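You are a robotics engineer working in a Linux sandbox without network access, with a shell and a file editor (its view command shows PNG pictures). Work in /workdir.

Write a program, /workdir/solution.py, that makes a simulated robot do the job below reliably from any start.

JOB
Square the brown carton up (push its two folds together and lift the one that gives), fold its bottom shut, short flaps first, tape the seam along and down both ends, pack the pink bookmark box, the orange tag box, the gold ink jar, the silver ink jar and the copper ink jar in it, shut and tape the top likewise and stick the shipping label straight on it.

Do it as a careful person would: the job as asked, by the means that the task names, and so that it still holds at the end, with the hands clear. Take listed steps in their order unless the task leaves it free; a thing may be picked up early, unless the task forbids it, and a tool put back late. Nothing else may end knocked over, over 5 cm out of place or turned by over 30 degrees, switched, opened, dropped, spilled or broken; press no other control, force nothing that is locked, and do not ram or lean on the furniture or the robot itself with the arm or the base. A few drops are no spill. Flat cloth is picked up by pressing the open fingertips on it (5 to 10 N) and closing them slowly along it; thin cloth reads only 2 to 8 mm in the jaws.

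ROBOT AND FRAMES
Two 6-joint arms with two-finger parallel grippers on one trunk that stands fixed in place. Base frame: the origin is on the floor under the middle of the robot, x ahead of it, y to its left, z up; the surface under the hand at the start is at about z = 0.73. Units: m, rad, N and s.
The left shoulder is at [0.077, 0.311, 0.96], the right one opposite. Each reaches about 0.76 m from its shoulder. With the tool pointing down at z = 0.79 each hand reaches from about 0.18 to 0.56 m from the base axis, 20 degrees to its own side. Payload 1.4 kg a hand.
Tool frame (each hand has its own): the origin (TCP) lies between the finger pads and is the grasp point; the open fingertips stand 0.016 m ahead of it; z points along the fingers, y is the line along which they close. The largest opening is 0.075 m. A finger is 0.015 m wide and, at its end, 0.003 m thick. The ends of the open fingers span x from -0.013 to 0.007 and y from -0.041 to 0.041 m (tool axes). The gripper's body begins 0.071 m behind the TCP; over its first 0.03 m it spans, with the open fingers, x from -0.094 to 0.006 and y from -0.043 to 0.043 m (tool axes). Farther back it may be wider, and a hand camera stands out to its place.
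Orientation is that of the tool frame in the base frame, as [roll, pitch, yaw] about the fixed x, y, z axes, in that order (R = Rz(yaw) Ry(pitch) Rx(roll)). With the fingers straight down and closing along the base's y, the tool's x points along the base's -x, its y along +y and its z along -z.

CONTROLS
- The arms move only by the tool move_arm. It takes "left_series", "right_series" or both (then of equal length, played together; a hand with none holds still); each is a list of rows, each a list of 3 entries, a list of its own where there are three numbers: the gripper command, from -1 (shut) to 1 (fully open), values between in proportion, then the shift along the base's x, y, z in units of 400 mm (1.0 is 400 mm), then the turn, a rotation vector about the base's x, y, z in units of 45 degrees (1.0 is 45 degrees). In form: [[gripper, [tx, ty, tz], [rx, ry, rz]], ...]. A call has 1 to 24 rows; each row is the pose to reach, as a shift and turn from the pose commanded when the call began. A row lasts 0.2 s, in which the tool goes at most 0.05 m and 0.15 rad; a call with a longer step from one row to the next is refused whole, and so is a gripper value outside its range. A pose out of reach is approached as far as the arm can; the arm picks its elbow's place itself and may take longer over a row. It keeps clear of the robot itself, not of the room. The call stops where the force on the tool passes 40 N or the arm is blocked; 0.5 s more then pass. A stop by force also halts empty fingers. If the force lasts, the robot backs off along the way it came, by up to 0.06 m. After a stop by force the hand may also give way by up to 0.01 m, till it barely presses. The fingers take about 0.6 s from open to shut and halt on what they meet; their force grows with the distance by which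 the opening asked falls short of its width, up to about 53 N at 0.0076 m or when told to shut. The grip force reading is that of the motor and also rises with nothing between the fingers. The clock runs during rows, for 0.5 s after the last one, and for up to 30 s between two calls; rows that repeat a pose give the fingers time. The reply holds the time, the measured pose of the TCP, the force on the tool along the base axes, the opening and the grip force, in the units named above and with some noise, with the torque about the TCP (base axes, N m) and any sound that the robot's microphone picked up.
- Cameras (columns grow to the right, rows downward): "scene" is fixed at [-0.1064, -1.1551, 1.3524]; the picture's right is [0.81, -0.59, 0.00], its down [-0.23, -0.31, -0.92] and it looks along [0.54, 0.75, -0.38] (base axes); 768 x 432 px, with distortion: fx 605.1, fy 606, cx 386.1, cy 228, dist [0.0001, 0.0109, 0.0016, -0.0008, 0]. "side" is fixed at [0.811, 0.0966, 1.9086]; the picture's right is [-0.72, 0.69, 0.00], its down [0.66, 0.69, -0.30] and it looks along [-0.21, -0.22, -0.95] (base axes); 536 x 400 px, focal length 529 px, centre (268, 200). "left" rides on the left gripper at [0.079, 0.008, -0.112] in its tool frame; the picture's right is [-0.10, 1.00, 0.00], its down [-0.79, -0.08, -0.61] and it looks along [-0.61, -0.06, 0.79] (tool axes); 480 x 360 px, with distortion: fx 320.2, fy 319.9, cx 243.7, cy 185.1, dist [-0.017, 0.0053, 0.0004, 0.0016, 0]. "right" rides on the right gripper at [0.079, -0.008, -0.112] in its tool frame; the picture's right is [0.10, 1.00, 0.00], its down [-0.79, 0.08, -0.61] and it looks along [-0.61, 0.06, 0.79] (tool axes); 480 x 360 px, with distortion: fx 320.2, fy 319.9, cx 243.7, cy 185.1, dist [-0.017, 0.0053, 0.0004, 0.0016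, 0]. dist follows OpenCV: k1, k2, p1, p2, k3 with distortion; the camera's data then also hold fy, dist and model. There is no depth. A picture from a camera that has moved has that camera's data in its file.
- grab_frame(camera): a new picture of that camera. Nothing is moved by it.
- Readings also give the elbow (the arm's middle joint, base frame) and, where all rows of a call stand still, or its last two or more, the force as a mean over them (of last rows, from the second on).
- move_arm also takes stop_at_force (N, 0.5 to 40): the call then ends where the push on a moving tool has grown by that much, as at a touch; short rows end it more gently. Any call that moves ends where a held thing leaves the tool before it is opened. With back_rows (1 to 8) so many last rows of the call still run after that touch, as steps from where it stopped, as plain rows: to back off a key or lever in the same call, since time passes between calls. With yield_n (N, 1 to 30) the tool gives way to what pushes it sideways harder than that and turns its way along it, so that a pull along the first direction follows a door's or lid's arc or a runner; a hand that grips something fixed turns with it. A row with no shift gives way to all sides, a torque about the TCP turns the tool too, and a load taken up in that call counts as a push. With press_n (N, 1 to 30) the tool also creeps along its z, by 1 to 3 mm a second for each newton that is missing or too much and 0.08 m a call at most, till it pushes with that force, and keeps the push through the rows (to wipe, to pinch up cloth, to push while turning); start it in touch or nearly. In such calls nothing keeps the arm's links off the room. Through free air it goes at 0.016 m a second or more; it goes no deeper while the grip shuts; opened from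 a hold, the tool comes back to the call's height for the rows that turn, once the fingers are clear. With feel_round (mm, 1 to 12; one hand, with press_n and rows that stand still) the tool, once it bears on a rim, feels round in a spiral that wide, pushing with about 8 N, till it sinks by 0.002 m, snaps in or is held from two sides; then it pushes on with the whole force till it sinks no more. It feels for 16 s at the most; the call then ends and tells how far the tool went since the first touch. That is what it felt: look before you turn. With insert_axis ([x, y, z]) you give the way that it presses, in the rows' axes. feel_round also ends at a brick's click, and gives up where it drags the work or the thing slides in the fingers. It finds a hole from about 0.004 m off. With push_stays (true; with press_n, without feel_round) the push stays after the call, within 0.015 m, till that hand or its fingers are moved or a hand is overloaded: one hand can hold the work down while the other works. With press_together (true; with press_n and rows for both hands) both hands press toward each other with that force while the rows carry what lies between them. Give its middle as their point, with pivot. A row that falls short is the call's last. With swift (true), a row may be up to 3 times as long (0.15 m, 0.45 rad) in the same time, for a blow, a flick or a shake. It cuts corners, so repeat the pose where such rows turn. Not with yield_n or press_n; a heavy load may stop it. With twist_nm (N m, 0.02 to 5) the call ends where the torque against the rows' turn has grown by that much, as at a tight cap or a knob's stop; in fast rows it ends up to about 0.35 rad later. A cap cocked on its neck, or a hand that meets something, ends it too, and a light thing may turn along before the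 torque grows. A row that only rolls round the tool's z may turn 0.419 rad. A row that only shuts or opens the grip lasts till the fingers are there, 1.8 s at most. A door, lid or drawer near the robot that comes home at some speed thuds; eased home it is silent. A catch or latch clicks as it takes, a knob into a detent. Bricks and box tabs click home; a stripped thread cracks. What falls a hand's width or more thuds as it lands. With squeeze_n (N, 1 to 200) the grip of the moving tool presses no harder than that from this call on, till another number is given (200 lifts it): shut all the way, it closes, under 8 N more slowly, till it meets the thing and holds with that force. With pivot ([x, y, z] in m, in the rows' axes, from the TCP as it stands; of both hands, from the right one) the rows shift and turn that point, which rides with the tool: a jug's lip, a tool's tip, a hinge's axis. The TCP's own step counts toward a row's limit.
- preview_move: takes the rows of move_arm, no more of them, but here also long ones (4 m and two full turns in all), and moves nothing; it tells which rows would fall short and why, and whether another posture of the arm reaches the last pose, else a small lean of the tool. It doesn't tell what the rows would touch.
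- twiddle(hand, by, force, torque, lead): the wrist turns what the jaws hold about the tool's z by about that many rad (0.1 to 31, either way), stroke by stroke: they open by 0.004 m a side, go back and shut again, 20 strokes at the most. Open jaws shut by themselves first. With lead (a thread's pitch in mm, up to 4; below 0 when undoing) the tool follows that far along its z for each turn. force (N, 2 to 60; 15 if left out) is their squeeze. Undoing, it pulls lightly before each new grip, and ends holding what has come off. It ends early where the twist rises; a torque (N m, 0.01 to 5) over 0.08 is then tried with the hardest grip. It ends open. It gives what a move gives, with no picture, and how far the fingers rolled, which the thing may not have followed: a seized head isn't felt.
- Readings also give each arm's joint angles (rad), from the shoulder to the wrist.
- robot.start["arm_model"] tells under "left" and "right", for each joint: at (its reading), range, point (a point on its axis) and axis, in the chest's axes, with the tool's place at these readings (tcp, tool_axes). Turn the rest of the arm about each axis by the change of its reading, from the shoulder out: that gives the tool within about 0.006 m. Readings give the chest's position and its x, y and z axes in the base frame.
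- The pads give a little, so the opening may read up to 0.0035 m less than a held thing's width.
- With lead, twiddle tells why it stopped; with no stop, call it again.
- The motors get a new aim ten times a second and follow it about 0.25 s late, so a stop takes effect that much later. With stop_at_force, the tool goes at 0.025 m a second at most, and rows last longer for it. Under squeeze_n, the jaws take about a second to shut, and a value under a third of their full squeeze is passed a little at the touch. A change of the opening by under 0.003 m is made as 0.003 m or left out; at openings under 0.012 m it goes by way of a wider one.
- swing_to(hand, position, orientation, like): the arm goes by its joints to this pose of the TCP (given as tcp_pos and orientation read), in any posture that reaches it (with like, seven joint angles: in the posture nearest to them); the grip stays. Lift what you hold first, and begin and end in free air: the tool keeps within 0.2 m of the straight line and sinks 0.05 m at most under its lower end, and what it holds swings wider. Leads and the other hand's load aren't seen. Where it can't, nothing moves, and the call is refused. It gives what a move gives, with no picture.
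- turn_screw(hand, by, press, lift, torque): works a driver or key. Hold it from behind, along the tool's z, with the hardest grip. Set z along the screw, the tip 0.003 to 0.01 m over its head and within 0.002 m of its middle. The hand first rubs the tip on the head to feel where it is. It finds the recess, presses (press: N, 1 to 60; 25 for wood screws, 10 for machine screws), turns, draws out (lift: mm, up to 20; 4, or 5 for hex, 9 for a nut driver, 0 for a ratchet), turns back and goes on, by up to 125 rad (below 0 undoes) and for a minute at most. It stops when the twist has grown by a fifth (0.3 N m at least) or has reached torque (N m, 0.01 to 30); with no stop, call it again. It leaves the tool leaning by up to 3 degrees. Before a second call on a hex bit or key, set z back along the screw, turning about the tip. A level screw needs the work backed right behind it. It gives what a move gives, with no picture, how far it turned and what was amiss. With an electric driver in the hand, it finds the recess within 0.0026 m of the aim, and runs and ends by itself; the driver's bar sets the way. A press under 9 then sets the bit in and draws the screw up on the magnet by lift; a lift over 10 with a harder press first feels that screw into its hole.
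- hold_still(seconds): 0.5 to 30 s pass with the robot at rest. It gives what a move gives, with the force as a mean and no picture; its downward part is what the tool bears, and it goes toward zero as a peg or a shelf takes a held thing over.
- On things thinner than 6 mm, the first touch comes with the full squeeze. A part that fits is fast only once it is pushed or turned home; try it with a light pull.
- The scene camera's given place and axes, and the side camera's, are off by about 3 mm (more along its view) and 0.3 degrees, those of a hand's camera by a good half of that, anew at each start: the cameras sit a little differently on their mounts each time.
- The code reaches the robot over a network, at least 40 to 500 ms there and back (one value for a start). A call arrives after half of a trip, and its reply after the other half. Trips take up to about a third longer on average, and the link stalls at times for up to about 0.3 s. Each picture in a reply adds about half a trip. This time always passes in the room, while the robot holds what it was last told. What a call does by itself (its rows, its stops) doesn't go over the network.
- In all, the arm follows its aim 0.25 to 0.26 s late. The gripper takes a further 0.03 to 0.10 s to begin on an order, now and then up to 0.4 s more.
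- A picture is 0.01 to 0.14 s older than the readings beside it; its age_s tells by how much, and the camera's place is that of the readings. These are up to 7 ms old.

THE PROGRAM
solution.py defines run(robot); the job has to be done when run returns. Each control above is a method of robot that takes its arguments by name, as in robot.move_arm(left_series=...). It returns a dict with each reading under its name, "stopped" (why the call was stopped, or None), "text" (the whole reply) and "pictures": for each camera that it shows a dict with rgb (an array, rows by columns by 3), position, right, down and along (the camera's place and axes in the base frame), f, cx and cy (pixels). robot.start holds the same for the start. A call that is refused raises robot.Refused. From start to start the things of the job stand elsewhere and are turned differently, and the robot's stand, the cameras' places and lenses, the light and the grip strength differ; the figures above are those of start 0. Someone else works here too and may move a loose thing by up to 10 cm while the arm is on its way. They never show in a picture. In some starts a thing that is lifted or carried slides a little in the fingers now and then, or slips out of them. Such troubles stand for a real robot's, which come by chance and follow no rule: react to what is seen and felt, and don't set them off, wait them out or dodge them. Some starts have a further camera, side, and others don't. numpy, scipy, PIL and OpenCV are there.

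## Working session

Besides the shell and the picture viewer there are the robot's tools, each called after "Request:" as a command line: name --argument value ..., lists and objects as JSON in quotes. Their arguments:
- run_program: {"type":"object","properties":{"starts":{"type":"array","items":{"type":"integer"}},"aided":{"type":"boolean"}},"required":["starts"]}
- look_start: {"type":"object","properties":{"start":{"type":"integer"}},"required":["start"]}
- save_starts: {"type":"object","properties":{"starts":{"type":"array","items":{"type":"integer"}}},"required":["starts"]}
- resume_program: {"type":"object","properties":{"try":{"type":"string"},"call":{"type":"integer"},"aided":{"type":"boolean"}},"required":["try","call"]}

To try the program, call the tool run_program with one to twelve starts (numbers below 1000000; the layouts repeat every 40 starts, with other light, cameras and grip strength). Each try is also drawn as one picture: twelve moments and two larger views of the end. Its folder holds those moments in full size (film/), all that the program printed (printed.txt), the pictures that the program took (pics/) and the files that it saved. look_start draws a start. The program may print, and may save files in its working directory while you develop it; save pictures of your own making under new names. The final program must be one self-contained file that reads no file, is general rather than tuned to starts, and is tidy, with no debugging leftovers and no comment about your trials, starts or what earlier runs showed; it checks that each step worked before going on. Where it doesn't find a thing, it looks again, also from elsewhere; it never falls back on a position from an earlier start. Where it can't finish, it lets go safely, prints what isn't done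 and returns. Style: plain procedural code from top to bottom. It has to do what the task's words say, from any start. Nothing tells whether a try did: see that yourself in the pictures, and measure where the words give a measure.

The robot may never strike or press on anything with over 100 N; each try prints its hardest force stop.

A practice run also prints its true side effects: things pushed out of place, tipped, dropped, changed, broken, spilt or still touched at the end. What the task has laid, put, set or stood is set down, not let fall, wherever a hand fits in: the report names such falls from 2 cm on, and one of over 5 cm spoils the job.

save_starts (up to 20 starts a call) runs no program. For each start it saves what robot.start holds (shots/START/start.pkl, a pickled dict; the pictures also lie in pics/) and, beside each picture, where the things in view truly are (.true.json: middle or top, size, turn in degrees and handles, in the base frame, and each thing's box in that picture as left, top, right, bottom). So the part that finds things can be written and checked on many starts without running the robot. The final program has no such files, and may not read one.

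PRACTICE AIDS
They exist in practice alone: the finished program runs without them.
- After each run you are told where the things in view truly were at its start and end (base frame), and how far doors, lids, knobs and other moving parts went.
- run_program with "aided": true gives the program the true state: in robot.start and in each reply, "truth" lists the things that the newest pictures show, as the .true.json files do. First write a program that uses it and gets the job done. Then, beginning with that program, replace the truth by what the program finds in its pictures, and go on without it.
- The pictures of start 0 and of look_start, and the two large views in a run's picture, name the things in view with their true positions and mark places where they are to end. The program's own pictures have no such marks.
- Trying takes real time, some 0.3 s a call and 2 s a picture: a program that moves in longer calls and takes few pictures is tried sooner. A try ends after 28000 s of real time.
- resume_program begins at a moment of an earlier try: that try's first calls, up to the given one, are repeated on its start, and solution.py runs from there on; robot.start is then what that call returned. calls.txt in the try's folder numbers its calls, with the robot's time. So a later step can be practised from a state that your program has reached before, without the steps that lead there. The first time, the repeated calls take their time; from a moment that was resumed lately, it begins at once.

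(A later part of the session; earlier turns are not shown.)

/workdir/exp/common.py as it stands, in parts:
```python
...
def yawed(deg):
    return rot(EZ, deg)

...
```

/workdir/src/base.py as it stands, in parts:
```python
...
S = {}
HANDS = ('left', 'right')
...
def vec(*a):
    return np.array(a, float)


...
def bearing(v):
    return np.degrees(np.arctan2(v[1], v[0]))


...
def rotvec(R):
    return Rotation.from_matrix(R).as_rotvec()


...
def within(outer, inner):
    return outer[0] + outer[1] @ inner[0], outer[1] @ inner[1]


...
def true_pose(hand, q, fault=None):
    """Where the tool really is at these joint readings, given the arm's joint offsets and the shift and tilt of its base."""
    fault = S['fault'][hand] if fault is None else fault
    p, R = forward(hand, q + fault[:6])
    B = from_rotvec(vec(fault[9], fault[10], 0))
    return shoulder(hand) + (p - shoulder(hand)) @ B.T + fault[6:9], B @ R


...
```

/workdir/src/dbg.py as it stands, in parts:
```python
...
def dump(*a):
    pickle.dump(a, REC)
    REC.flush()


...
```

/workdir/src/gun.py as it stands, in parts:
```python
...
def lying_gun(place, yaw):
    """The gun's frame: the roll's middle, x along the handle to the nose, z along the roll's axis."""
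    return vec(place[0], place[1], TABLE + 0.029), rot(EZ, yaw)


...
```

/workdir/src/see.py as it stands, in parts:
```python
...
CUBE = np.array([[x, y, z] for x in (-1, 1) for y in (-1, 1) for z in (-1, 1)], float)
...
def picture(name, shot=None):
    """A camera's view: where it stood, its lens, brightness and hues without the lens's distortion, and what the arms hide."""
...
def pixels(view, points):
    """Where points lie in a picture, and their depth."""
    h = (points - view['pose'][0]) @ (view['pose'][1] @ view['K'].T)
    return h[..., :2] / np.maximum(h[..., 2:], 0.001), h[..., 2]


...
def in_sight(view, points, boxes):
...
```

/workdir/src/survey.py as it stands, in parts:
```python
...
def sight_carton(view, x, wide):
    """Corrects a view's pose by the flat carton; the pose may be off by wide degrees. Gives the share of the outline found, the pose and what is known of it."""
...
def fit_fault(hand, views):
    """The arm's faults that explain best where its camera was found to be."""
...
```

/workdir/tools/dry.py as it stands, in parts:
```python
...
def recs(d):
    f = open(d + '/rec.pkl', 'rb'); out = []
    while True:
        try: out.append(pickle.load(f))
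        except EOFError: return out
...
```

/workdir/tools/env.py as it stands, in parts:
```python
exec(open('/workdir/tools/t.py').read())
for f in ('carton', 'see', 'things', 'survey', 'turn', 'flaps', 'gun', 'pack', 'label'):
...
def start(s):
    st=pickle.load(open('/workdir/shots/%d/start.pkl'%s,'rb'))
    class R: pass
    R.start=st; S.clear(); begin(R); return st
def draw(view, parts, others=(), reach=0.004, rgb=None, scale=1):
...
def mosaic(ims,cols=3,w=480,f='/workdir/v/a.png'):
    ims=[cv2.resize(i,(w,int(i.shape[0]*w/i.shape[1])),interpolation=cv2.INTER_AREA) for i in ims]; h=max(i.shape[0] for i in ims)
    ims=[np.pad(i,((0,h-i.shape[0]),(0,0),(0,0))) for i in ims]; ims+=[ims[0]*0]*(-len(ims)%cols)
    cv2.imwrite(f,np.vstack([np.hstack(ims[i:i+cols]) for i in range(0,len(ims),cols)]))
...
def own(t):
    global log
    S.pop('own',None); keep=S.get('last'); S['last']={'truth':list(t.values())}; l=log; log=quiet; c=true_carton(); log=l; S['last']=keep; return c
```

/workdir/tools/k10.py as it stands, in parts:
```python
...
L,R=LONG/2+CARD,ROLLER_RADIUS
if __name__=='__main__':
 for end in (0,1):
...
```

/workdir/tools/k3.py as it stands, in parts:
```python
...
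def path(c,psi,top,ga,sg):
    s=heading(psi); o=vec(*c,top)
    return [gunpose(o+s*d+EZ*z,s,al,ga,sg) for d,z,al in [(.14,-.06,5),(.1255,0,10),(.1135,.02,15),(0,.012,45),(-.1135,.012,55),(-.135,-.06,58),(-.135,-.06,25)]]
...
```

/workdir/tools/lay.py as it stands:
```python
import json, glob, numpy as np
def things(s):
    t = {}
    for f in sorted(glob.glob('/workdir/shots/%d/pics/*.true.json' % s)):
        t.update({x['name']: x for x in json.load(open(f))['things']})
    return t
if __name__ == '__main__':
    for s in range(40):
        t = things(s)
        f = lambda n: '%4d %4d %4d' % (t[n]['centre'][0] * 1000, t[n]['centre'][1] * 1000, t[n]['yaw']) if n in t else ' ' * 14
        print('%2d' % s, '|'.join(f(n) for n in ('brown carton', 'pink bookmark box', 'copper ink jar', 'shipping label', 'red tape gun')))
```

Request:
run_program --starts '[37,0,25,33,29,12]' --aided true

```text
start 37: the program crashed; ended at 84 s after 40 calls; force stops 0; side effects: none; picture: runs/070_start37/film.png
truly, at the start (base frame, m): brown carton middle [0.46, -0.155, 0.732], turned -90.0 degrees; pink bookmark box middle [0.385, 0.105, 0.746], turned -90.0 degrees; brown carton inside top [0.415, -0.155, 0.808], turned -90.0 degrees; orange tag box middle [0.47, 0.105, 0.75], turned -90.0 degrees; gold ink jar middle [0.548, 0.169, 0.754], turned -90.0 degrees; silver ink jar middle [0.548, 0.105, 0.754], turned -90.0 degrees; copper ink jar middle [0.548, 0.041, 0.754], turned -90.0 degrees; shipping label middle [0.677, 0.04, 0.805], turned -90.0 degrees; brown carton left bottom flap middle [0.375, -0.12, 0.738], turned to 0.0 degrees (shut 90.0, open 0.0); brown carton front bottom flap middle [0.371, -0.155, 0.732], turned to 0.0 degrees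 (shut 90.0, open 0.0); brown carton left wall middle [0.46, -0.12, 0.738], turned to 2.0 degrees (shut 90.0, open 0.0); brown carton back bottom flap middle [0.371, -0.305, 0.741], turned to 0.0 degrees (shut 90.0, open 0.0); brown carton right bottom flap middle [0.375, -0.34, 0.734], turned to -0.0 degrees (shut 90.0, open 0.0); brown carton back wall middle [0.46, -0.305, 0.741], turned to 178.0 degrees (shut 90.0, open 0.0); brown carton left top flap middle [0.545, -0.12, 0.738], turned to 0.0 degrees (shut 90.0, open 0.0); brown carton right wall middle [0.46, -0.34, 0.734], turned to 2.0 degrees (shut 90.0, open 0.0)
truly, at the end (base frame, m): brown carton middle [0.46, -0.155, 0.732], turned -90.0 degrees; pink bookmark box middle [0.385, 0.105, 0.746], turned -90.0 degrees; brown carton inside top [0.415, -0.155, 0.808], turned -90.0 degrees; orange tag box middle [0.47, 0.105, 0.75], turned -90.0 degrees; gold ink jar middle [0.548, 0.169, 0.754], turned -90.0 degrees; silver ink jar middle [0.548, 0.105, 0.754], turned -90.0 degrees; copper ink jar middle [0.548, 0.041, 0.754], turned -90.0 degrees; shipping label middle [0.677, 0.04, 0.805], turned -90.0 degrees; brown carton left bottom flap middle [0.375, -0.12, 0.738], turned to 0.0 degrees (shut 90.0, open 0.0); brown carton front bottom flap middle [0.371, -0.155, 0.732], turned to 0.0 degrees (shut 90.0, open 0.0); brown carton left wall middle [0.46, -0.12, 0.738], turned to 2.0 degrees (shut 90.0, open 0.0); order tray middle [0.465, 0.105, 0.735], turned -90.0 degrees; brown carton right bottom flap middle [0.375, -0.34, 0.734], turned to -0.0 degrees (shut 90.0, open 0.0); brown carton back bottom flap middle [0.371, -0.305, 0.741], turned to 0.0 degrees (shut 90.0, open 0.0); brown carton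 right wall middle [0.46, -0.34, 0.734], turned to 2.0 degrees (shut 90.0, open 0.0); brown carton left top flap middle [0.545, -0.12, 0.738], turned to 0.0 degrees (shut 90.0, open 0.0)
truly, parts that move: brown carton left bottom flap turns from 90 (shut) to 0 (open) degrees: 0 at the start, 0 to 0 on the way, 0 at the end; brown carton front bottom flap turns from 90 (shut) to 0 (open) degrees: 0 at the start, 0 to 0 on the way, 0 at the end; brown carton left wall turns from 90 (shut) to 0 (open) degrees: 2 at the start, 2 to 2 on the way, 2 at the end; brown carton back bottom flap turns from 90 (shut) to 0 (open) degrees: 0 at the start, 0 to 0 on the way, 0 at the end; brown carton right bottom flap turns from 90 (shut) to 0 (open) degrees: -0 at the start, -0 to -0 on the way, -0 at the end; brown carton back wall turns from 90 (shut) to 0 (open) degrees: 178 at the start, 178 to 178 on the way, 178 at the end; brown carton left top flap turns from 90 (shut) to 0 (open) degrees: 0 at the start, 0 to 0 on the way, 0 at the end; brown carton right wall turns from 90 (shut) to 0 (open) degrees: 2 at the start, 2 to 2 on the way, 2 at the end
Traceback (most recent call last):
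  File "solution.py", line 1785, in run
    x, _ = calibrate(hand, x, 12)
           ~~~~~~~~~^^^^^^^^^^^^^
  File "solution.py", line 1042, in calibrate
    travel(hand, true_pose(hand, q))
    ~~~~~~^^^^^^^^^^^^^^^^^^^^^^^^^^
  File "solution.py", line 481, in travel
    raise Trouble('the %s arm finds no free way' % hand)
<run_path>.Trouble: the left arm finds no free way

start 0: the program ran to its end; ended at 119 s after 57 calls; force stops 0; side effects: none; picture: runs/070_start0/film.png
truly, at the start (base frame, m): brown carton middle [0.503, -0.152, 0.732], turned -91.0 degrees; pink bookmark box middle [0.391, 0.108, 0.746], turned -94.0 degrees; brown carton inside top [0.459, -0.151, 0.808], turned -91.0 degrees; orange tag box middle [0.476, 0.102, 0.75], turned -94.0 degrees; gold ink jar middle [0.558, 0.16, 0.754], turned -94.0 degrees; silver ink jar middle [0.554, 0.096, 0.754], turned -94.0 degrees; copper ink jar middle [0.549, 0.032, 0.754], turned -94.0 degrees; shipping label middle [0.65, 0.035, 0.805], turned -85.0 degrees; brown carton left bottom flap middle [0.419, -0.116, 0.738], turned to 0.0 degrees (shut 90.0, open 0.0); brown carton front bottom flap middle [0.414, -0.151, 0.732], turned to 0.0 degrees (shut 90.0, open 0.0); brown carton back bottom flap middle [0.412, -0.301, 0.741], turned to 0.0 degrees (shut 90.0, open 0.0); brown carton left wall middle [0.504, -0.117, 0.738], turned to 2.0 degrees (shut 90.0, open 0.0); brown carton right bottom flap middle [0.415, -0.336, 0.734], turned to -0.0 degrees (shut 90.0, open 0.0); brown carton back wall middle [0.501, -0.302, 0.741], turned to 178.0 degrees (shut 90.0, open 0.0); brown carton right wall middle [0.5, -0.337, 0.734], turned to 2.0 degrees (shut 90.0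, open 0.0); brown carton left top flap middle [0.589, -0.118, 0.738], turned to 0.0 degrees (shut 90.0, open 0.0)
truly, at the end (base frame, m): brown carton middle [0.503, -0.152, 0.732], turned -91.0 degrees; pink bookmark box middle [0.391, 0.108, 0.746], turned -94.0 degrees; brown carton inside top [0.459, -0.151, 0.808], turned -91.0 degrees; orange tag box middle [0.476, 0.102, 0.75], turned -94.0 degrees; gold ink jar middle [0.558, 0.16, 0.754], turned -94.0 degrees; silver ink jar middle [0.554, 0.096, 0.754], turned -94.0 degrees; copper ink jar middle [0.549, 0.032, 0.754], turned -94.0 degrees; shipping label middle [0.65, 0.035, 0.805], turned -85.0 degrees; brown carton right bottom flap middle [0.415, -0.336, 0.734], turned to -0.0 degrees (shut 90.0, open 0.0); brown carton back bottom flap middle [0.412, -0.301, 0.741], turned to 0.0 degrees (shut 90.0, open 0.0); brown carton right wall middle [0.5, -0.337, 0.734], turned to 2.0 degrees (shut 90.0, open 0.0); brown carton back wall middle [0.501, -0.302, 0.741], turned to 178.0 degrees (shut 90.0, open 0.0); red tape gun middle [0.493, -0.591, 0.759], turned 18.0 degrees; brown carton right top flap middle [0.585, -0.339, 0.734], turned to -0.0 degrees (shut 90.0, open 0.0); brown carton back top flap middle [0.59, -0.303, 0.741], turned to 0.0 degrees (shut 90.0, open 0.0); order tray middle [0.471, 0.102, 0.735], turned -94.0 degrees
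truly, parts that move: brown carton left bottom flap turns from 90 (shut) to 0 (open) degrees: 0 at the start, 0 to 0 on the way, 0 at the end; brown carton front bottom flap turns from 90 (shut) to 0 (open) degrees: 0 at the start, 0 to 0 on the way, 0 at the end; brown carton back bottom flap turns from 90 (shut) to 0 (open) degrees: 0 at the start, 0 to 0 on the way, 0 at the end; brown carton left wall turns from 90 (shut) to 0 (open) degrees: 2 at the start, 2 to 2 on the way, 2 at the end; brown carton right bottom flap turns from 90 (shut) to 0 (open) degrees: -0 at the start, -0 to -0 on the way, -0 at the end; brown carton back wall turns from 90 (shut) to 0 (open) degrees: 178 at the start, 178 to 178 on the way, 178 at the end; brown carton right wall turns from 90 (shut) to 0 (open) degrees: 2 at the start, 2 to 2 on the way, 2 at the end; brown carton left top flap turns from 90 (shut) to 0 (open) degrees: 0 at the start, 0 to 0 on the way, 0 at the end

start 25: the program ran to its end; ended at 152 s after 60 calls; force stops 0; side effects: none; picture: runs/070_start25/film.png
truly, at the start (base frame, m): brown carton middle [0.446, -0.14, 0.732], turned -101.0 degrees; pink bookmark box middle [0.385, 0.162, 0.746], turned -98.0 degrees; brown carton inside top [0.402, -0.131, 0.808], turned -101.0 degrees; orange tag box middle [0.469, 0.149, 0.75], turned -98.0 degrees; gold ink jar middle [0.556, 0.202, 0.754], turned -98.0 degrees; silver ink jar middle [0.546, 0.138, 0.754], turned -98.0 degrees; copper ink jar middle [0.537, 0.075, 0.754], turned -98.0 degrees; shipping label middle [0.674, 0.084, 0.805], turned -84.0 degrees; order tray middle [0.464, 0.15, 0.735], turned -98.0 degrees; brown carton left bottom flap middle [0.369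, -0.09, 0.738], turned to 0.0 degrees (shut 90.0, open 0.0); brown carton front bottom flap middle [0.359, -0.123, 0.732], turned to 0.0 degrees (shut 90.0, open 0.0); brown carton back bottom flap middle [0.331, -0.271, 0.741], turned to 0.0 degrees (shut 90.0, open 0.0); brown carton left wall middle [0.452, -0.105, 0.738], turned to 2.0 degrees (shut 90.0, open 0.0); brown carton right bottom flap middle [0.329, -0.306, 0.734], turned to -0.0 degrees (shut 90.0, open 0.0); brown carton back wall middle [0.419, -0.287, 0.741], turned to 178.0 degrees (shut 90.0, open 0.0); brown carton right wall middle [0.412, -0.322, 0.734], turned to 2.0 degrees (shut 90.0, open 0.0)
truly, at the end (base frame, m): brown carton middle [0.446, -0.14, 0.732], turned -101.0 degrees; pink bookmark box middle [0.385, 0.162, 0.746], turned -98.0 degrees; brown carton inside top [0.402, -0.131, 0.808], turned -101.0 degrees; orange tag box middle [0.469, 0.149, 0.75], turned -98.0 degrees; gold ink jar middle [0.556, 0.202, 0.754], turned -98.0 degrees; silver ink jar middle [0.546, 0.138, 0.754], turned -98.0 degrees; copper ink jar middle [0.537, 0.075, 0.754], turned -98.0 degrees; shipping label middle [0.674, 0.084, 0.805], turned -84.0 degrees; brown carton right wall middle [0.412, -0.322, 0.734], turned to 2.0 degrees (shut 90.0, open 0.0); brown carton right bottom flap middle [0.329, -0.306, 0.734], turned to -0.0 degrees (shut 90.0, open 0.0); brown carton back wall middle [0.419, -0.287, 0.741], turned to 178.0 degrees (shut 90.0, open 0.0); brown carton back bottom flap middle [0.331, -0.271, 0.741], turned to 0.0 degrees (shut 90.0, open 0.0); red tape gun middle [0.528, -0.489, 0.759], turned 24.0 degrees; brown carton right top flap middle [0.496, -0.337, 0.734], turned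 to -0.0 degrees (shut 90.0, open 0.0); brown carton back top flap middle [0.506, -0.303, 0.741], turned to 0.0 degrees (shut 90.0, open 0.0); order tray middle [0.464, 0.15, 0.735], turned -98.0 degrees
truly, parts that move: brown carton left bottom flap turns from 90 (shut) to 0 (open) degrees: 0 at the start, 0 to 0 on the way, 0 at the end; brown carton front bottom flap turns from 90 (shut) to 0 (open) degrees: 0 at the start, 0 to 0 on the way, 0 at the end; brown carton back bottom flap turns from 90 (shut) to 0 (open) degrees: 0 at the start, 0 to 0 on the way, 0 at the end; brown carton left wall turns from 90 (shut) to 0 (open) degrees: 2 at the start, 2 to 2 on the way, 2 at the end; brown carton right bottom flap turns from 90 (shut) to 0 (open) degrees: -0 at the start, -0 to -0 on the way, -0 at the end; brown carton back wall turns from 90 (shut) to 0 (open) degrees: 178 at the start, 178 to 178 on the way, 178 at the end; brown carton right wall turns from 90 (shut) to 0 (open) degrees: 2 at the start, 2 to 2 on the way, 2 at the end; brown carton left top flap turns from 90 (shut) to 0 (open) degrees: 0 at the start, 0 to 0 on the way, 0 at the end

start 33: the program ran to its end; ended at 125 s after 59 calls; force stops 0; side effects: none; picture: runs/070_start33/film.png
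truly, at the start (base frame, m): brown carton middle [0.377, -0.044, 0.732], turned -100.0 degrees; pink bookmark box middle [0.33, 0.194, 0.746], turned -90.0 degrees; brown carton inside top [0.333, -0.037, 0.808], turned -100.0 degrees; orange tag box middle [0.415, 0.194, 0.75], turned -90.0 degrees; gold ink jar middle [0.493, 0.258, 0.754], turned -90.0 degrees; silver ink jar middle [0.493, 0.194, 0.754], turned -90.0 degrees; copper ink jar middle [0.493, 0.13, 0.754], turned -90.0 degrees; shipping label middle [0.655, 0.155, 0.805], turned -115.0 degrees; order tray middle [0.41, 0.194, 0.735], turned -90.0 degrees; brown carton front bottom flap middle [0.29, -0.029, 0.732], turned to 0.0 degrees (shut 90.0, open 0.0); brown carton left bottom flap middle [0.3, 0.005, 0.738], turned to 0.0 degrees (shut 90.0, open 0.0); brown carton back bottom flap middle [0.263, -0.176, 0.741], turned to 0.0 degrees (shut 90.0, open 0.0); brown carton left wall middle [0.383, -0.01, 0.738], turned to 2.0 degrees (shut 90.0, open 0.0); brown carton back wall middle [0.351, -0.192, 0.741], turned to 178.0 degrees (shut 90.0, open 0.0); brown carton left top flap middle [0.467, -0.025, 0.738], turned to 0.0 degrees (shut 90.0, open 0.0); brown carton front top flap middle [0.465, -0.06, 0.732], turned to 0.0 degrees (shut 90.0, open 0.0)
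truly, at the end (base frame, m): brown carton middle [0.377, -0.044, 0.732], turned -100.0 degrees; pink bookmark box middle [0.33, 0.194, 0.746], turned -90.0 degrees; brown carton inside top [0.333, -0.037, 0.808], turned -100.0 degrees; orange tag box middle [0.415, 0.194, 0.75], turned -90.0 degrees; gold ink jar middle [0.493, 0.258, 0.754], turned -90.0 degrees; silver ink jar middle [0.493, 0.194, 0.754], turned -90.0 degrees; copper ink jar middle [0.493, 0.13, 0.754], turned -90.0 degrees; shipping label middle [0.655, 0.155, 0.805], turned -115.0 degrees; red tape gun middle [0.476, -0.466, 0.759], turned -2.0 degrees; order tray middle [0.41, 0.194, 0.735], turned -90.0 degrees; brown carton back wall middle [0.351, -0.192, 0.741], turned to 178.0 degrees (shut 90.0, open 0.0); brown carton back top flap middle [0.438, -0.208, 0.741], turned to 0.0 degrees (shut 90.0, open 0.0); orange t-shirt middle [0.65, 0.453, 0.766], its own corners (two of the hem, then the upper outer ends) [[0.655, 0.374, 0.735], [0.647, 0.446, 0.735], [0.749, 0.503, 0.735], [0.574, 0.398, 0.735]], the middle of its top edge [0.673, 0.537, 0.739], 21% lying open; brown carton back bottom flap middle [0.263, -0.176, 0.741], turned to 0.0 degrees (shut 90.0, open 0.0); shirt basket middle [0.66, 0.45, 0.772], turned 0.0 degrees; brown carton left bottom flap middle [0.3, 0.005, 0.738], turned to 0.0 degrees (shut 90.0, open 0.0)
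truly, parts that move: brown carton front bottom flap turns from 90 (shut) to 0 (open) degrees: 0 at the start, 0 to 0 on the way, 0 at the end; brown carton left bottom flap turns from 90 (shut) to 0 (open) degrees: 0 at the start, 0 to 0 on the way, 0 at the end; brown carton back bottom flap turns from 90 (shut) to 0 (open) degrees: 0 at the start, 0 to 0 on the way, 0 at the end; brown carton left wall turns from 90 (shut) to 0 (open) degrees: 2 at the start, 2 to 2 on the way, 2 at the end; brown carton back wall turns from 90 (shut) to 0 (open) degrees: 178 at the start, 178 to 178 on the way, 178 at the end; brown carton left top flap turns from 90 (shut) to 0 (open) degrees: 0 at the start, 0 to 0 on the way, 0 at the end; brown carton front top flap turns from 90 (shut) to 0 (open) degrees: 0 at the start, 0 to 0 on the way, 0 at the end; brown carton back top flap turns from 90 (shut) to 0 (open) degrees: 0 at the start, 0 to 0 on the way, 0 at the end

start 29: the program ran to its end; ended at 120 s after 60 calls; force stops 0; side effects: none; picture: runs/070_start29/film.png
truly, at the start (base frame, m): pink bookmark box middle [0.337, -0.015, 0.746], turned -87.0 degrees; brown carton inside top [0.317, -0.263, 0.808], turned -93.0 degrees; orange tag box middle [0.422, -0.01, 0.75], turned -87.0 degrees; gold ink jar middle [0.496, 0.058, 0.754], turned -87.0 degrees; silver ink jar middle [0.499, -0.005, 0.754], turned -87.0 degrees; copper ink jar middle [0.503, -0.069, 0.754], turned -87.0 degrees; shipping label middle [0.652, -0.069, 0.805], turned -77.0 degrees; brown carton left wall middle [0.364, -0.23, 0.738], turned to 2.0 degrees (shut 90.0, open 0.0); brown carton left bottom flap middle [0.279, -0.226, 0.738], turned to 0.0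 degrees (shut 90.0, open 0.0); brown carton front bottom flap middle [0.273, -0.261, 0.732], turned to 0.0 degrees (shut 90.0, open 0.0); brown carton left top flap middle [0.448, -0.234, 0.738], turned to 0.0 degrees (shut 90.0, open 0.0); brown carton front top flap middle [0.451, -0.269, 0.732], turned to 0.0 degrees (shut 90.0, open 0.0); brown carton back wall middle [0.355, -0.414, 0.741], turned to 178.0 degrees (shut 90.0, open 0.0); brown carton back bottom flap middle [0.266, -0.41, 0.741], turned to 0.0 degrees (shut 90.0, open 0.0); brown carton back top flap middle [0.444, -0.419, 0.741], turned to 0.0 degrees (shut 90.0, open 0.0); brown carton right wall middle [0.354, -0.45, 0.734], turned to 2.0 degrees (shut 90.0, open 0.0)
truly, at the end (base frame, m): brown carton middle [0.362, -0.265, 0.732], turned -93.0 degrees; pink bookmark box middle [0.337, -0.015, 0.746], turned -87.0 degrees; brown carton inside top [0.317, -0.263, 0.808], turned -93.0 degrees; orange tag box middle [0.422, -0.01, 0.75], turned -87.0 degrees; gold ink jar middle [0.496, 0.058, 0.754], turned -87.0 degrees; silver ink jar middle [0.499, -0.005, 0.754], turned -87.0 degrees; copper ink jar middle [0.503, -0.069, 0.754], turned -87.0 degrees; shipping label middle [0.652, -0.069, 0.805], turned -77.0 degrees; brown carton back wall middle [0.355, -0.414, 0.741], turned to 178.0 degrees (shut 90.0, open 0.0); brown carton right wall middle [0.354, -0.45, 0.734], turned to 2.0 degrees (shut 90.0, open 0.0); brown carton back top flap middle [0.444, -0.419, 0.741], turned to 0.0 degrees (shut 90.0, open 0.0); brown carton right top flap middle [0.438, -0.453, 0.734], turned to -0.0 degrees (shut 90.0, open 0.0); brown carton back bottom flap middle [0.266, -0.41, 0.741], turned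 to 0.0 degrees (shut 90.0, open 0.0); brown carton right bottom flap middle [0.269, -0.446, 0.734], turned to -0.0 degrees (shut 90.0, open 0.0); brown carton front top flap middle [0.451, -0.269, 0.732], turned to 0.0 degrees (shut 90.0, open 0.0); brown carton front bottom flap middle [0.273, -0.261, 0.732], turned to 0.0 degrees (shut 90.0, open 0.0)
truly, parts that move: brown carton left wall turns from 90 (shut) to 0 (open) degrees: 2 at the start, 2 to 2 on the way, 2 at the end; brown carton left bottom flap turns from 90 (shut) to 0 (open) degrees: 0 at the start, 0 to 0 on the way, 0 at the end; brown carton front bottom flap turns from 90 (shut) to 0 (open) degrees: 0 at the start, 0 to 0 on the way, 0 at the end; brown carton left top flap turns from 90 (shut) to 0 (open) degrees: 0 at the start, 0 to 0 on the way, 0 at the end; brown carton front top flap turns from 90 (shut) to 0 (open) degrees: 0 at the start, 0 to 0 on the way, 0 at the end; brown carton back wall turns from 90 (shut) to 0 (open) degrees: 178 at the start, 178 to 178 on the way, 178 at the end; brown carton back bottom flap turns from 90 (shut) to 0 (open) degrees: 0 at the start, 0 to 0 on the way, 0 at the end; brown carton back top flap turns from 90 (shut) to 0 (open) degrees: 0 at the start, 0 to 0 on the way, 0 at the end

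start 12: the program ran to its end; ended at 133 s after 60 calls; force stops 0; side effects: none; picture: runs/070_start12/film.png
truly, at the start (base frame, m): pink bookmark box middle [0.433, 0.177, 0.746], turned -86.0 degrees; brown carton inside top [0.454, -0.072, 0.808], turned -77.0 degrees; orange tag box middle [0.518, 0.182, 0.75], turned -86.0 degrees; gold ink jar middle [0.592, 0.251, 0.754], turned -86.0 degrees; silver ink jar middle [0.596, 0.188, 0.754], turned -86.0 degrees; copper ink jar middle [0.6, 0.124, 0.754], turned -86.0 degrees; shipping label middle [0.707, 0.145, 0.805], turned -105.0 degrees; brown carton left bottom flap middle [0.407, -0.047, 0.738], turned to 0.0 degrees (shut 90.0, open 0.0); brown carton front bottom flap middle [0.411, -0.082, 0.732], turned to 0.0 degrees (shut 90.0, open 0.0); brown carton back bottom flap middle [0.445, -0.228, 0.741], turned to 0.0 degrees (shut 90.0, open 0.0); brown carton left wall middle [0.49, -0.028, 0.738], turned to 2.0 degrees (shut 90.0, open 0.0); brown carton right bottom flap middle [0.457, -0.262, 0.734], turned to -0.0 degrees (shut 90.0, open 0.0); brown carton back wall middle [0.532, -0.208, 0.741], turned to 178.0 degrees (shut 90.0, open 0.0); brown carton right wall middle [0.54, -0.243, 0.734], turned to 2.0 degrees (shut 90.0, open 0.0); brown carton left top flap middle [0.573, -0.009, 0.738], turned to 0.0 degrees (shut 90.0, open 0.0); brown carton front top flap middle [0.584, -0.042, 0.732], turned to 0.0 degrees (shut 90.0, open 0.0)
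truly, at the end (base frame, m): brown carton middle [0.498, -0.062, 0.732], turned -77.0 degrees; pink bookmark box middle [0.433, 0.177, 0.746], turned -86.0 degrees; brown carton inside top [0.454, -0.072, 0.808], turned -77.0 degrees; orange tag box middle [0.518, 0.182, 0.75], turned -86.0 degrees; gold ink jar middle [0.592, 0.251, 0.754], turned -86.0 degrees; silver ink jar middle [0.596, 0.188, 0.754], turned -86.0 degrees; copper ink jar middle [0.6, 0.124, 0.754], turned -86.0 degrees; shipping label middle [0.707, 0.145, 0.805], turned -105.0 degrees; brown carton right bottom flap middle [0.457, -0.262, 0.734], turned to -0.0 degrees (shut 90.0, open 0.0); red tape gun middle [0.566, -0.424, 0.759], turned -1.0 degrees; order tray middle [0.513, 0.182, 0.735], turned -86.0 degrees; brown carton back bottom flap middle [0.445, -0.228, 0.741], turned to 0.0 degrees (shut 90.0, open 0.0); brown carton right wall middle [0.54, -0.243, 0.734], turned to 2.0 degrees (shut 90.0, open 0.0); brown carton back wall middle [0.532, -0.208, 0.741], turned to 178.0 degrees (shut 90.0, open 0.0)
truly, parts that move: brown carton left bottom flap turns from 90 (shut) to 0 (open) degrees: 0 at the start, 0 to 0 on the way, 0 at the end; brown carton front bottom flap turns from 90 (shut) to 0 (open) degrees: 0 at the start, 0 to 0 on the way, 0 at the end; brown carton back bottom flap turns from 90 (shut) to 0 (open) degrees: 0 at the start, 0 to 0 on the way, 0 at the end; brown carton left wall turns from 90 (shut) to 0 (open) degrees: 2 at the start, 2 to 2 on the way, 2 at the end; brown carton right bottom flap turns from 90 (shut) to 0 (open) degrees: -0 at the start, -0 to -0 on the way, -0 at the end; brown carton back wall turns from 90 (shut) to 0 (open) degrees: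 178 at the start, 178 to 178 on the way, 178 at the end; brown carton right wall turns from 90 (shut) to 0 (open) degrees: 2 at the start, 2 to 2 on the way, 2 at the end; brown carton left top flap turns from 90 (shut) to 0 (open) degrees: 0 at the start, 0 to 0 on the way, 0 at the end
```

```bash
cd /workdir && cat > tools/cv.py <<'E'
import sys; sys.path.insert(0,'/workdir/tools')
from env import *
import env
def replay(r):
    S.update(r[7]); S['last']=r[4]; S['cast']=dict((k,list(v)) for k,v in S['cast'].items()); return picture(r[2],r[3])
K=np.r_[[57.3]*6,[1000]*3,57.3,57.3]
if __name__=='__main__':
  out={}
  for s in (37,0,25,33,29,12):
    start(s); c=own(things(s)); x=vec(*c['middle'][:2],bearing(c['axes'][:,0]))
    rs=[r for r in recs('/workdir/runs/070_start%d'%s) if r[0]=='snap']
    for h in HANDS:
        vs=[];fs=[]
        for r in rs:
            if r[2]==h:
                v=replay(r); f,v['pose'],kn=sight_carton(v,x,11); fs.append(f)
                if f>.6: v['known']=kn; vs.append({k:v[k] for k in ('q','mount','pose','known','name')}); vs[-1]['aim']=S['aim'][h]
        out[s,h]=vs; print(s,h,np.round(fs,2))
  pickle.dump(out,open('/workdir/v/cv.pkl','wb'))
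E
python3 tools/cv.py; cat > /tmp/h.py <<'E'
import sys; sys.path.insert(0,'/workdir/tools')
from cv import *
out=pickle.load(open('/workdir/v/cv.pkl','rb'))
for (s,h),vs in out.items():
    if len(vs)<6: continue
    for v in vs: v['weight']=np.linalg.inv(np.linalg.cholesky(4*np.linalg.inv(v['known'])+np.diag(np.repeat([.001,.003],3)**2)))
    S['fault'][h]=np.zeros(11); m=fit_fault(h,vs); f=S['fault'][h].copy(); E=[];A=[]
    for i,v in enumerate(vs):
        fit_fault(h,vs[:i]+vs[i+1:]); p,R=within(true_pose(h,v['q']),v['mount'])
        c=own(things(s))['middle']; loc=(c-p)@R; E.append(v['pose'][0]+v['pose'][1]@loc-c); A.append(rotvec(R@v['pose'][1].T))
    print(s,h[0],(f*K).round(1),'chi %.2f'%np.abs(m[:-11]).mean(),'err at carton rms',(np.sqrt(np.mean(np.square(E),0))*1000).round(1),'rot',(np.sqrt(np.mean(np.square(A),0))*57.3).round(2))
E
python3 /tmp/h.py
```

```text
37 left [0.95 0.95 0.95 0.95]
37 right [0.96 0.94 0.95 0.93 0.94 0.95 0.96 0.95 0.91 0.95 0.94 0.96]
0 left [0.91 0.96 0.96 0.95 0.95 0.95 0.95 0.95 0.97 0.95 0.95 0.94]
0 right [0.96 0.95 0.96 0.95 0.93 0.96 0.94 0.94 0.96 0.96 0.96 0.95]
25 left [0.95 0.96 0.95 0.95 0.95 0.95 0.95 0.97 0.97 0.97 0.89 0.95]
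25 right [0.95 0.95 0.9  0.95 0.94 0.96 0.96 0.95 0.96 0.96 0.95 0.96]
33 left [0.6  0.85 0.73 0.82 0.73 0.74 0.76 0.84 0.88 0.88 0.79 0.85]
33 right [0.75 0.84 0.84 0.9  0.84 0.95 0.85 0.81 0.52 0.7  0.92 0.96]
29 left [0.6  0.93 0.95 0.94 0.95 0.96 0.96 0.96 0.91 0.9  0.95 0.96]
29 right [0.95 0.94 0.85 0.91 0.95 0.95 0.94 0.95 0.95 0.95 0.95 0.95]
12 left [0.96 0.95 0.95 0.96 0.95 0.95 0.95 0.95 0.96 0.96 0.95 0.95]
12 right [0.94 0.94 0.95 0.95 0.95 0.79 0.96 0.96 0.96 0.91 0.95 0.96]
37 r [-0.2  0.1  0.5  1.5 -1.1  5.6  9.7 -1.1  0.3  0.3  0.1] chi 0.56 err at carton rms [1.4 1.2 1.3] rot [0.26 0.31 0.27]
0 l [ 0.5  0.4  0.3 -0.6 -1.6  1.7  1.2  0.1  1.5  0.5 -0.1] chi 0.69 err at carton rms [3.  2.  1.6] rot [0.22 0.2  0.2 ]
0 r [ 0.6  0.4  0.4 -2.5 -2.2 -4.  -6.7  5.   4.9 -0.1  0. ] chi 0.54 err at carton rms [1.4 1.1 1.4] rot [0.22 0.37 0.3 ]
25 l [-0.1  0.   0.1  0.7  0.2 -3.2  3.   2.5 -2.4  0.2 -0.2] chi 0.50 err at carton rms [1.4 1.2 1.5] rot [0.16 0.34 0.23]
25 r [-0.  -0.1  0.4 -2.1  0.4 -2.4 -6.5 -0.2  1.8  0.  -0.1] chi 0.56 err at carton rms [1.2 1.3 1.1] rot [0.38 0.31 0.34]
33 l [-0.   0.2  1.3 -1.8  0.5 -2.4 -2.5 -0.4  0.6  0.1 -0.5] chi 0.52 err at carton rms [1.9 1.4 1.5] rot [0.41 0.38 0.18]
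33 r [ 0.3 -0.2  0.9  3.9  0.  -0.5 20.3 -1.7 -4.1 -0.1 -0.5] chi 0.51 err at carton rms [1.5 1.4 1.4] rot [0.34 0.45 0.29]
29 l [ 0.1  0.   0.6 -2.   0.3 -1.9 -7.2 -0.6 -1.6  0.1 -0.5] chi 0.46 err at carton rms [1.4 1.3 1.2] rot [0.2  0.28 0.28]
29 r [ -0.5  -0.9   0.5  -4.2   1.8   0.8 -15.4  -2.3   0.5   0.1   0.3] chi 0.67 err at carton rms [2.2 2.  1.3] rot [0.35 0.44 0.29]
12 l [ 0.4  0.5  0.4  2.6 -0.9 -1.1 12.2  0.8 -2.6  0.2 -0.7] chi 0.62 err at carton rms [2.  1.7 1.2] rot [0.25 0.42 0.21]
12 r [ 0.3  0.1  0.6 -0.6 -0.9 -3.7  1.5  2.7  2.3  0.1 -0. ] chi 0.51 err at carton rms [1.4 1.3 1.2] rot [0.24 0.41 0.29]
```

```bash
cd /workdir && grep -v '#' runs/070_start37/log.txt | tail -4; cat > tools/sv.py <<'E'
import sys; sys.path.insert(0,'/workdir/tools')
from cv import *
GUNS={37:(.53,-.55,10),0:(.493,-.591,18),25:(.528,-.489,24),33:(.476,-.466,-2),12:(.566,-.424,-1)}
def posed(s):
    f='/workdir/v/posed%d.pkl'%s
    start(s); c=own(things(s)); x=vec(*c['middle'][:2],bearing(c['axes'][:,0]))
    rs=[r for r in recs('/workdir/runs/070_start%d'%s) if r[0]=='snap']; vs=[]
    import os
    old=pickle.load(open(f,'rb')) if os.path.exists(f) else None; new=[]
    for i,r in enumerate(rs):
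        v=replay(r)
        if old: fo,v['pose'],cast=old[i]
        else: fo,v['pose'],kn=sight_carton(v,x,11 if r[2] in HANDS else 1); cast=S['cast']
        new.append((fo,v['pose'],cast))
        if fo>.7: vs.append(v)
    S['cast']={}
    for _,_,cast in new: S['cast'].update(cast)
    pickle.dump(new,open(f,'wb')); return vs,x
def zoom(v,parts,at,size=.07,out=300,others=()):
    u,d=pixels(v,np.array(at)); r=size/d*v['K'][0,0]; sc=4
    im=np.pad(draw(v,parts,others,scale=sc),((1500,1500),(1500,1500),(0,0))); u=((u+.5)*sc+1500).astype(int); r=int(r*sc)
    return cv2.resize(im[u[1]-r:u[1]+r,u[0]-r:u[0]+r],(out,out),interpolation=cv2.INTER_AREA)
def best(vs,at,n):
    ok=[v for v in vs if in_sight(v,np.array(at)+CUBE*[.03,.03,0],[]).all()]
    return sorted(ok,key=lambda v:pixels(v,np.array(at))[1]/v['K'][0,0])[:n]
if __name__=='__main__':
    ims=[]
    for s in (0,25,12):
        vs,x=posed(s); t=things(s); g=GUNS[s]; G=lying_gun(vec(g[0],g[1],0)+yawed(g[2])@vec(.039,.005,0),g[2])
        for at,size,n in ((t['silver ink jar']['centre'],.1,2),(t['shipping label']['centre'],.1,1),(G[0]+G[1]@vec(-.03,-.02,.01),.17,1)):
            b=best(vs,at,n); ims+=[zoom(v,[],at,size,380) for v in b]+[np.zeros((380,380,3),np.uint8)]*(n-len(b))
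    mosaic(ims,4,380)
E
python3 tools/sv.py
```

```text
travel left 0.011 [0.05  0.041]
sight left 0.95 [ 0.4584 -0.2286 89.7333]
   fault [ 0.6 -0.4  1.3  3.5 -2.2  9.  17.3 -2.1 -2.3  0.6 -0.1] 0.72
travel left -0.021 [0.043 0.004]
```

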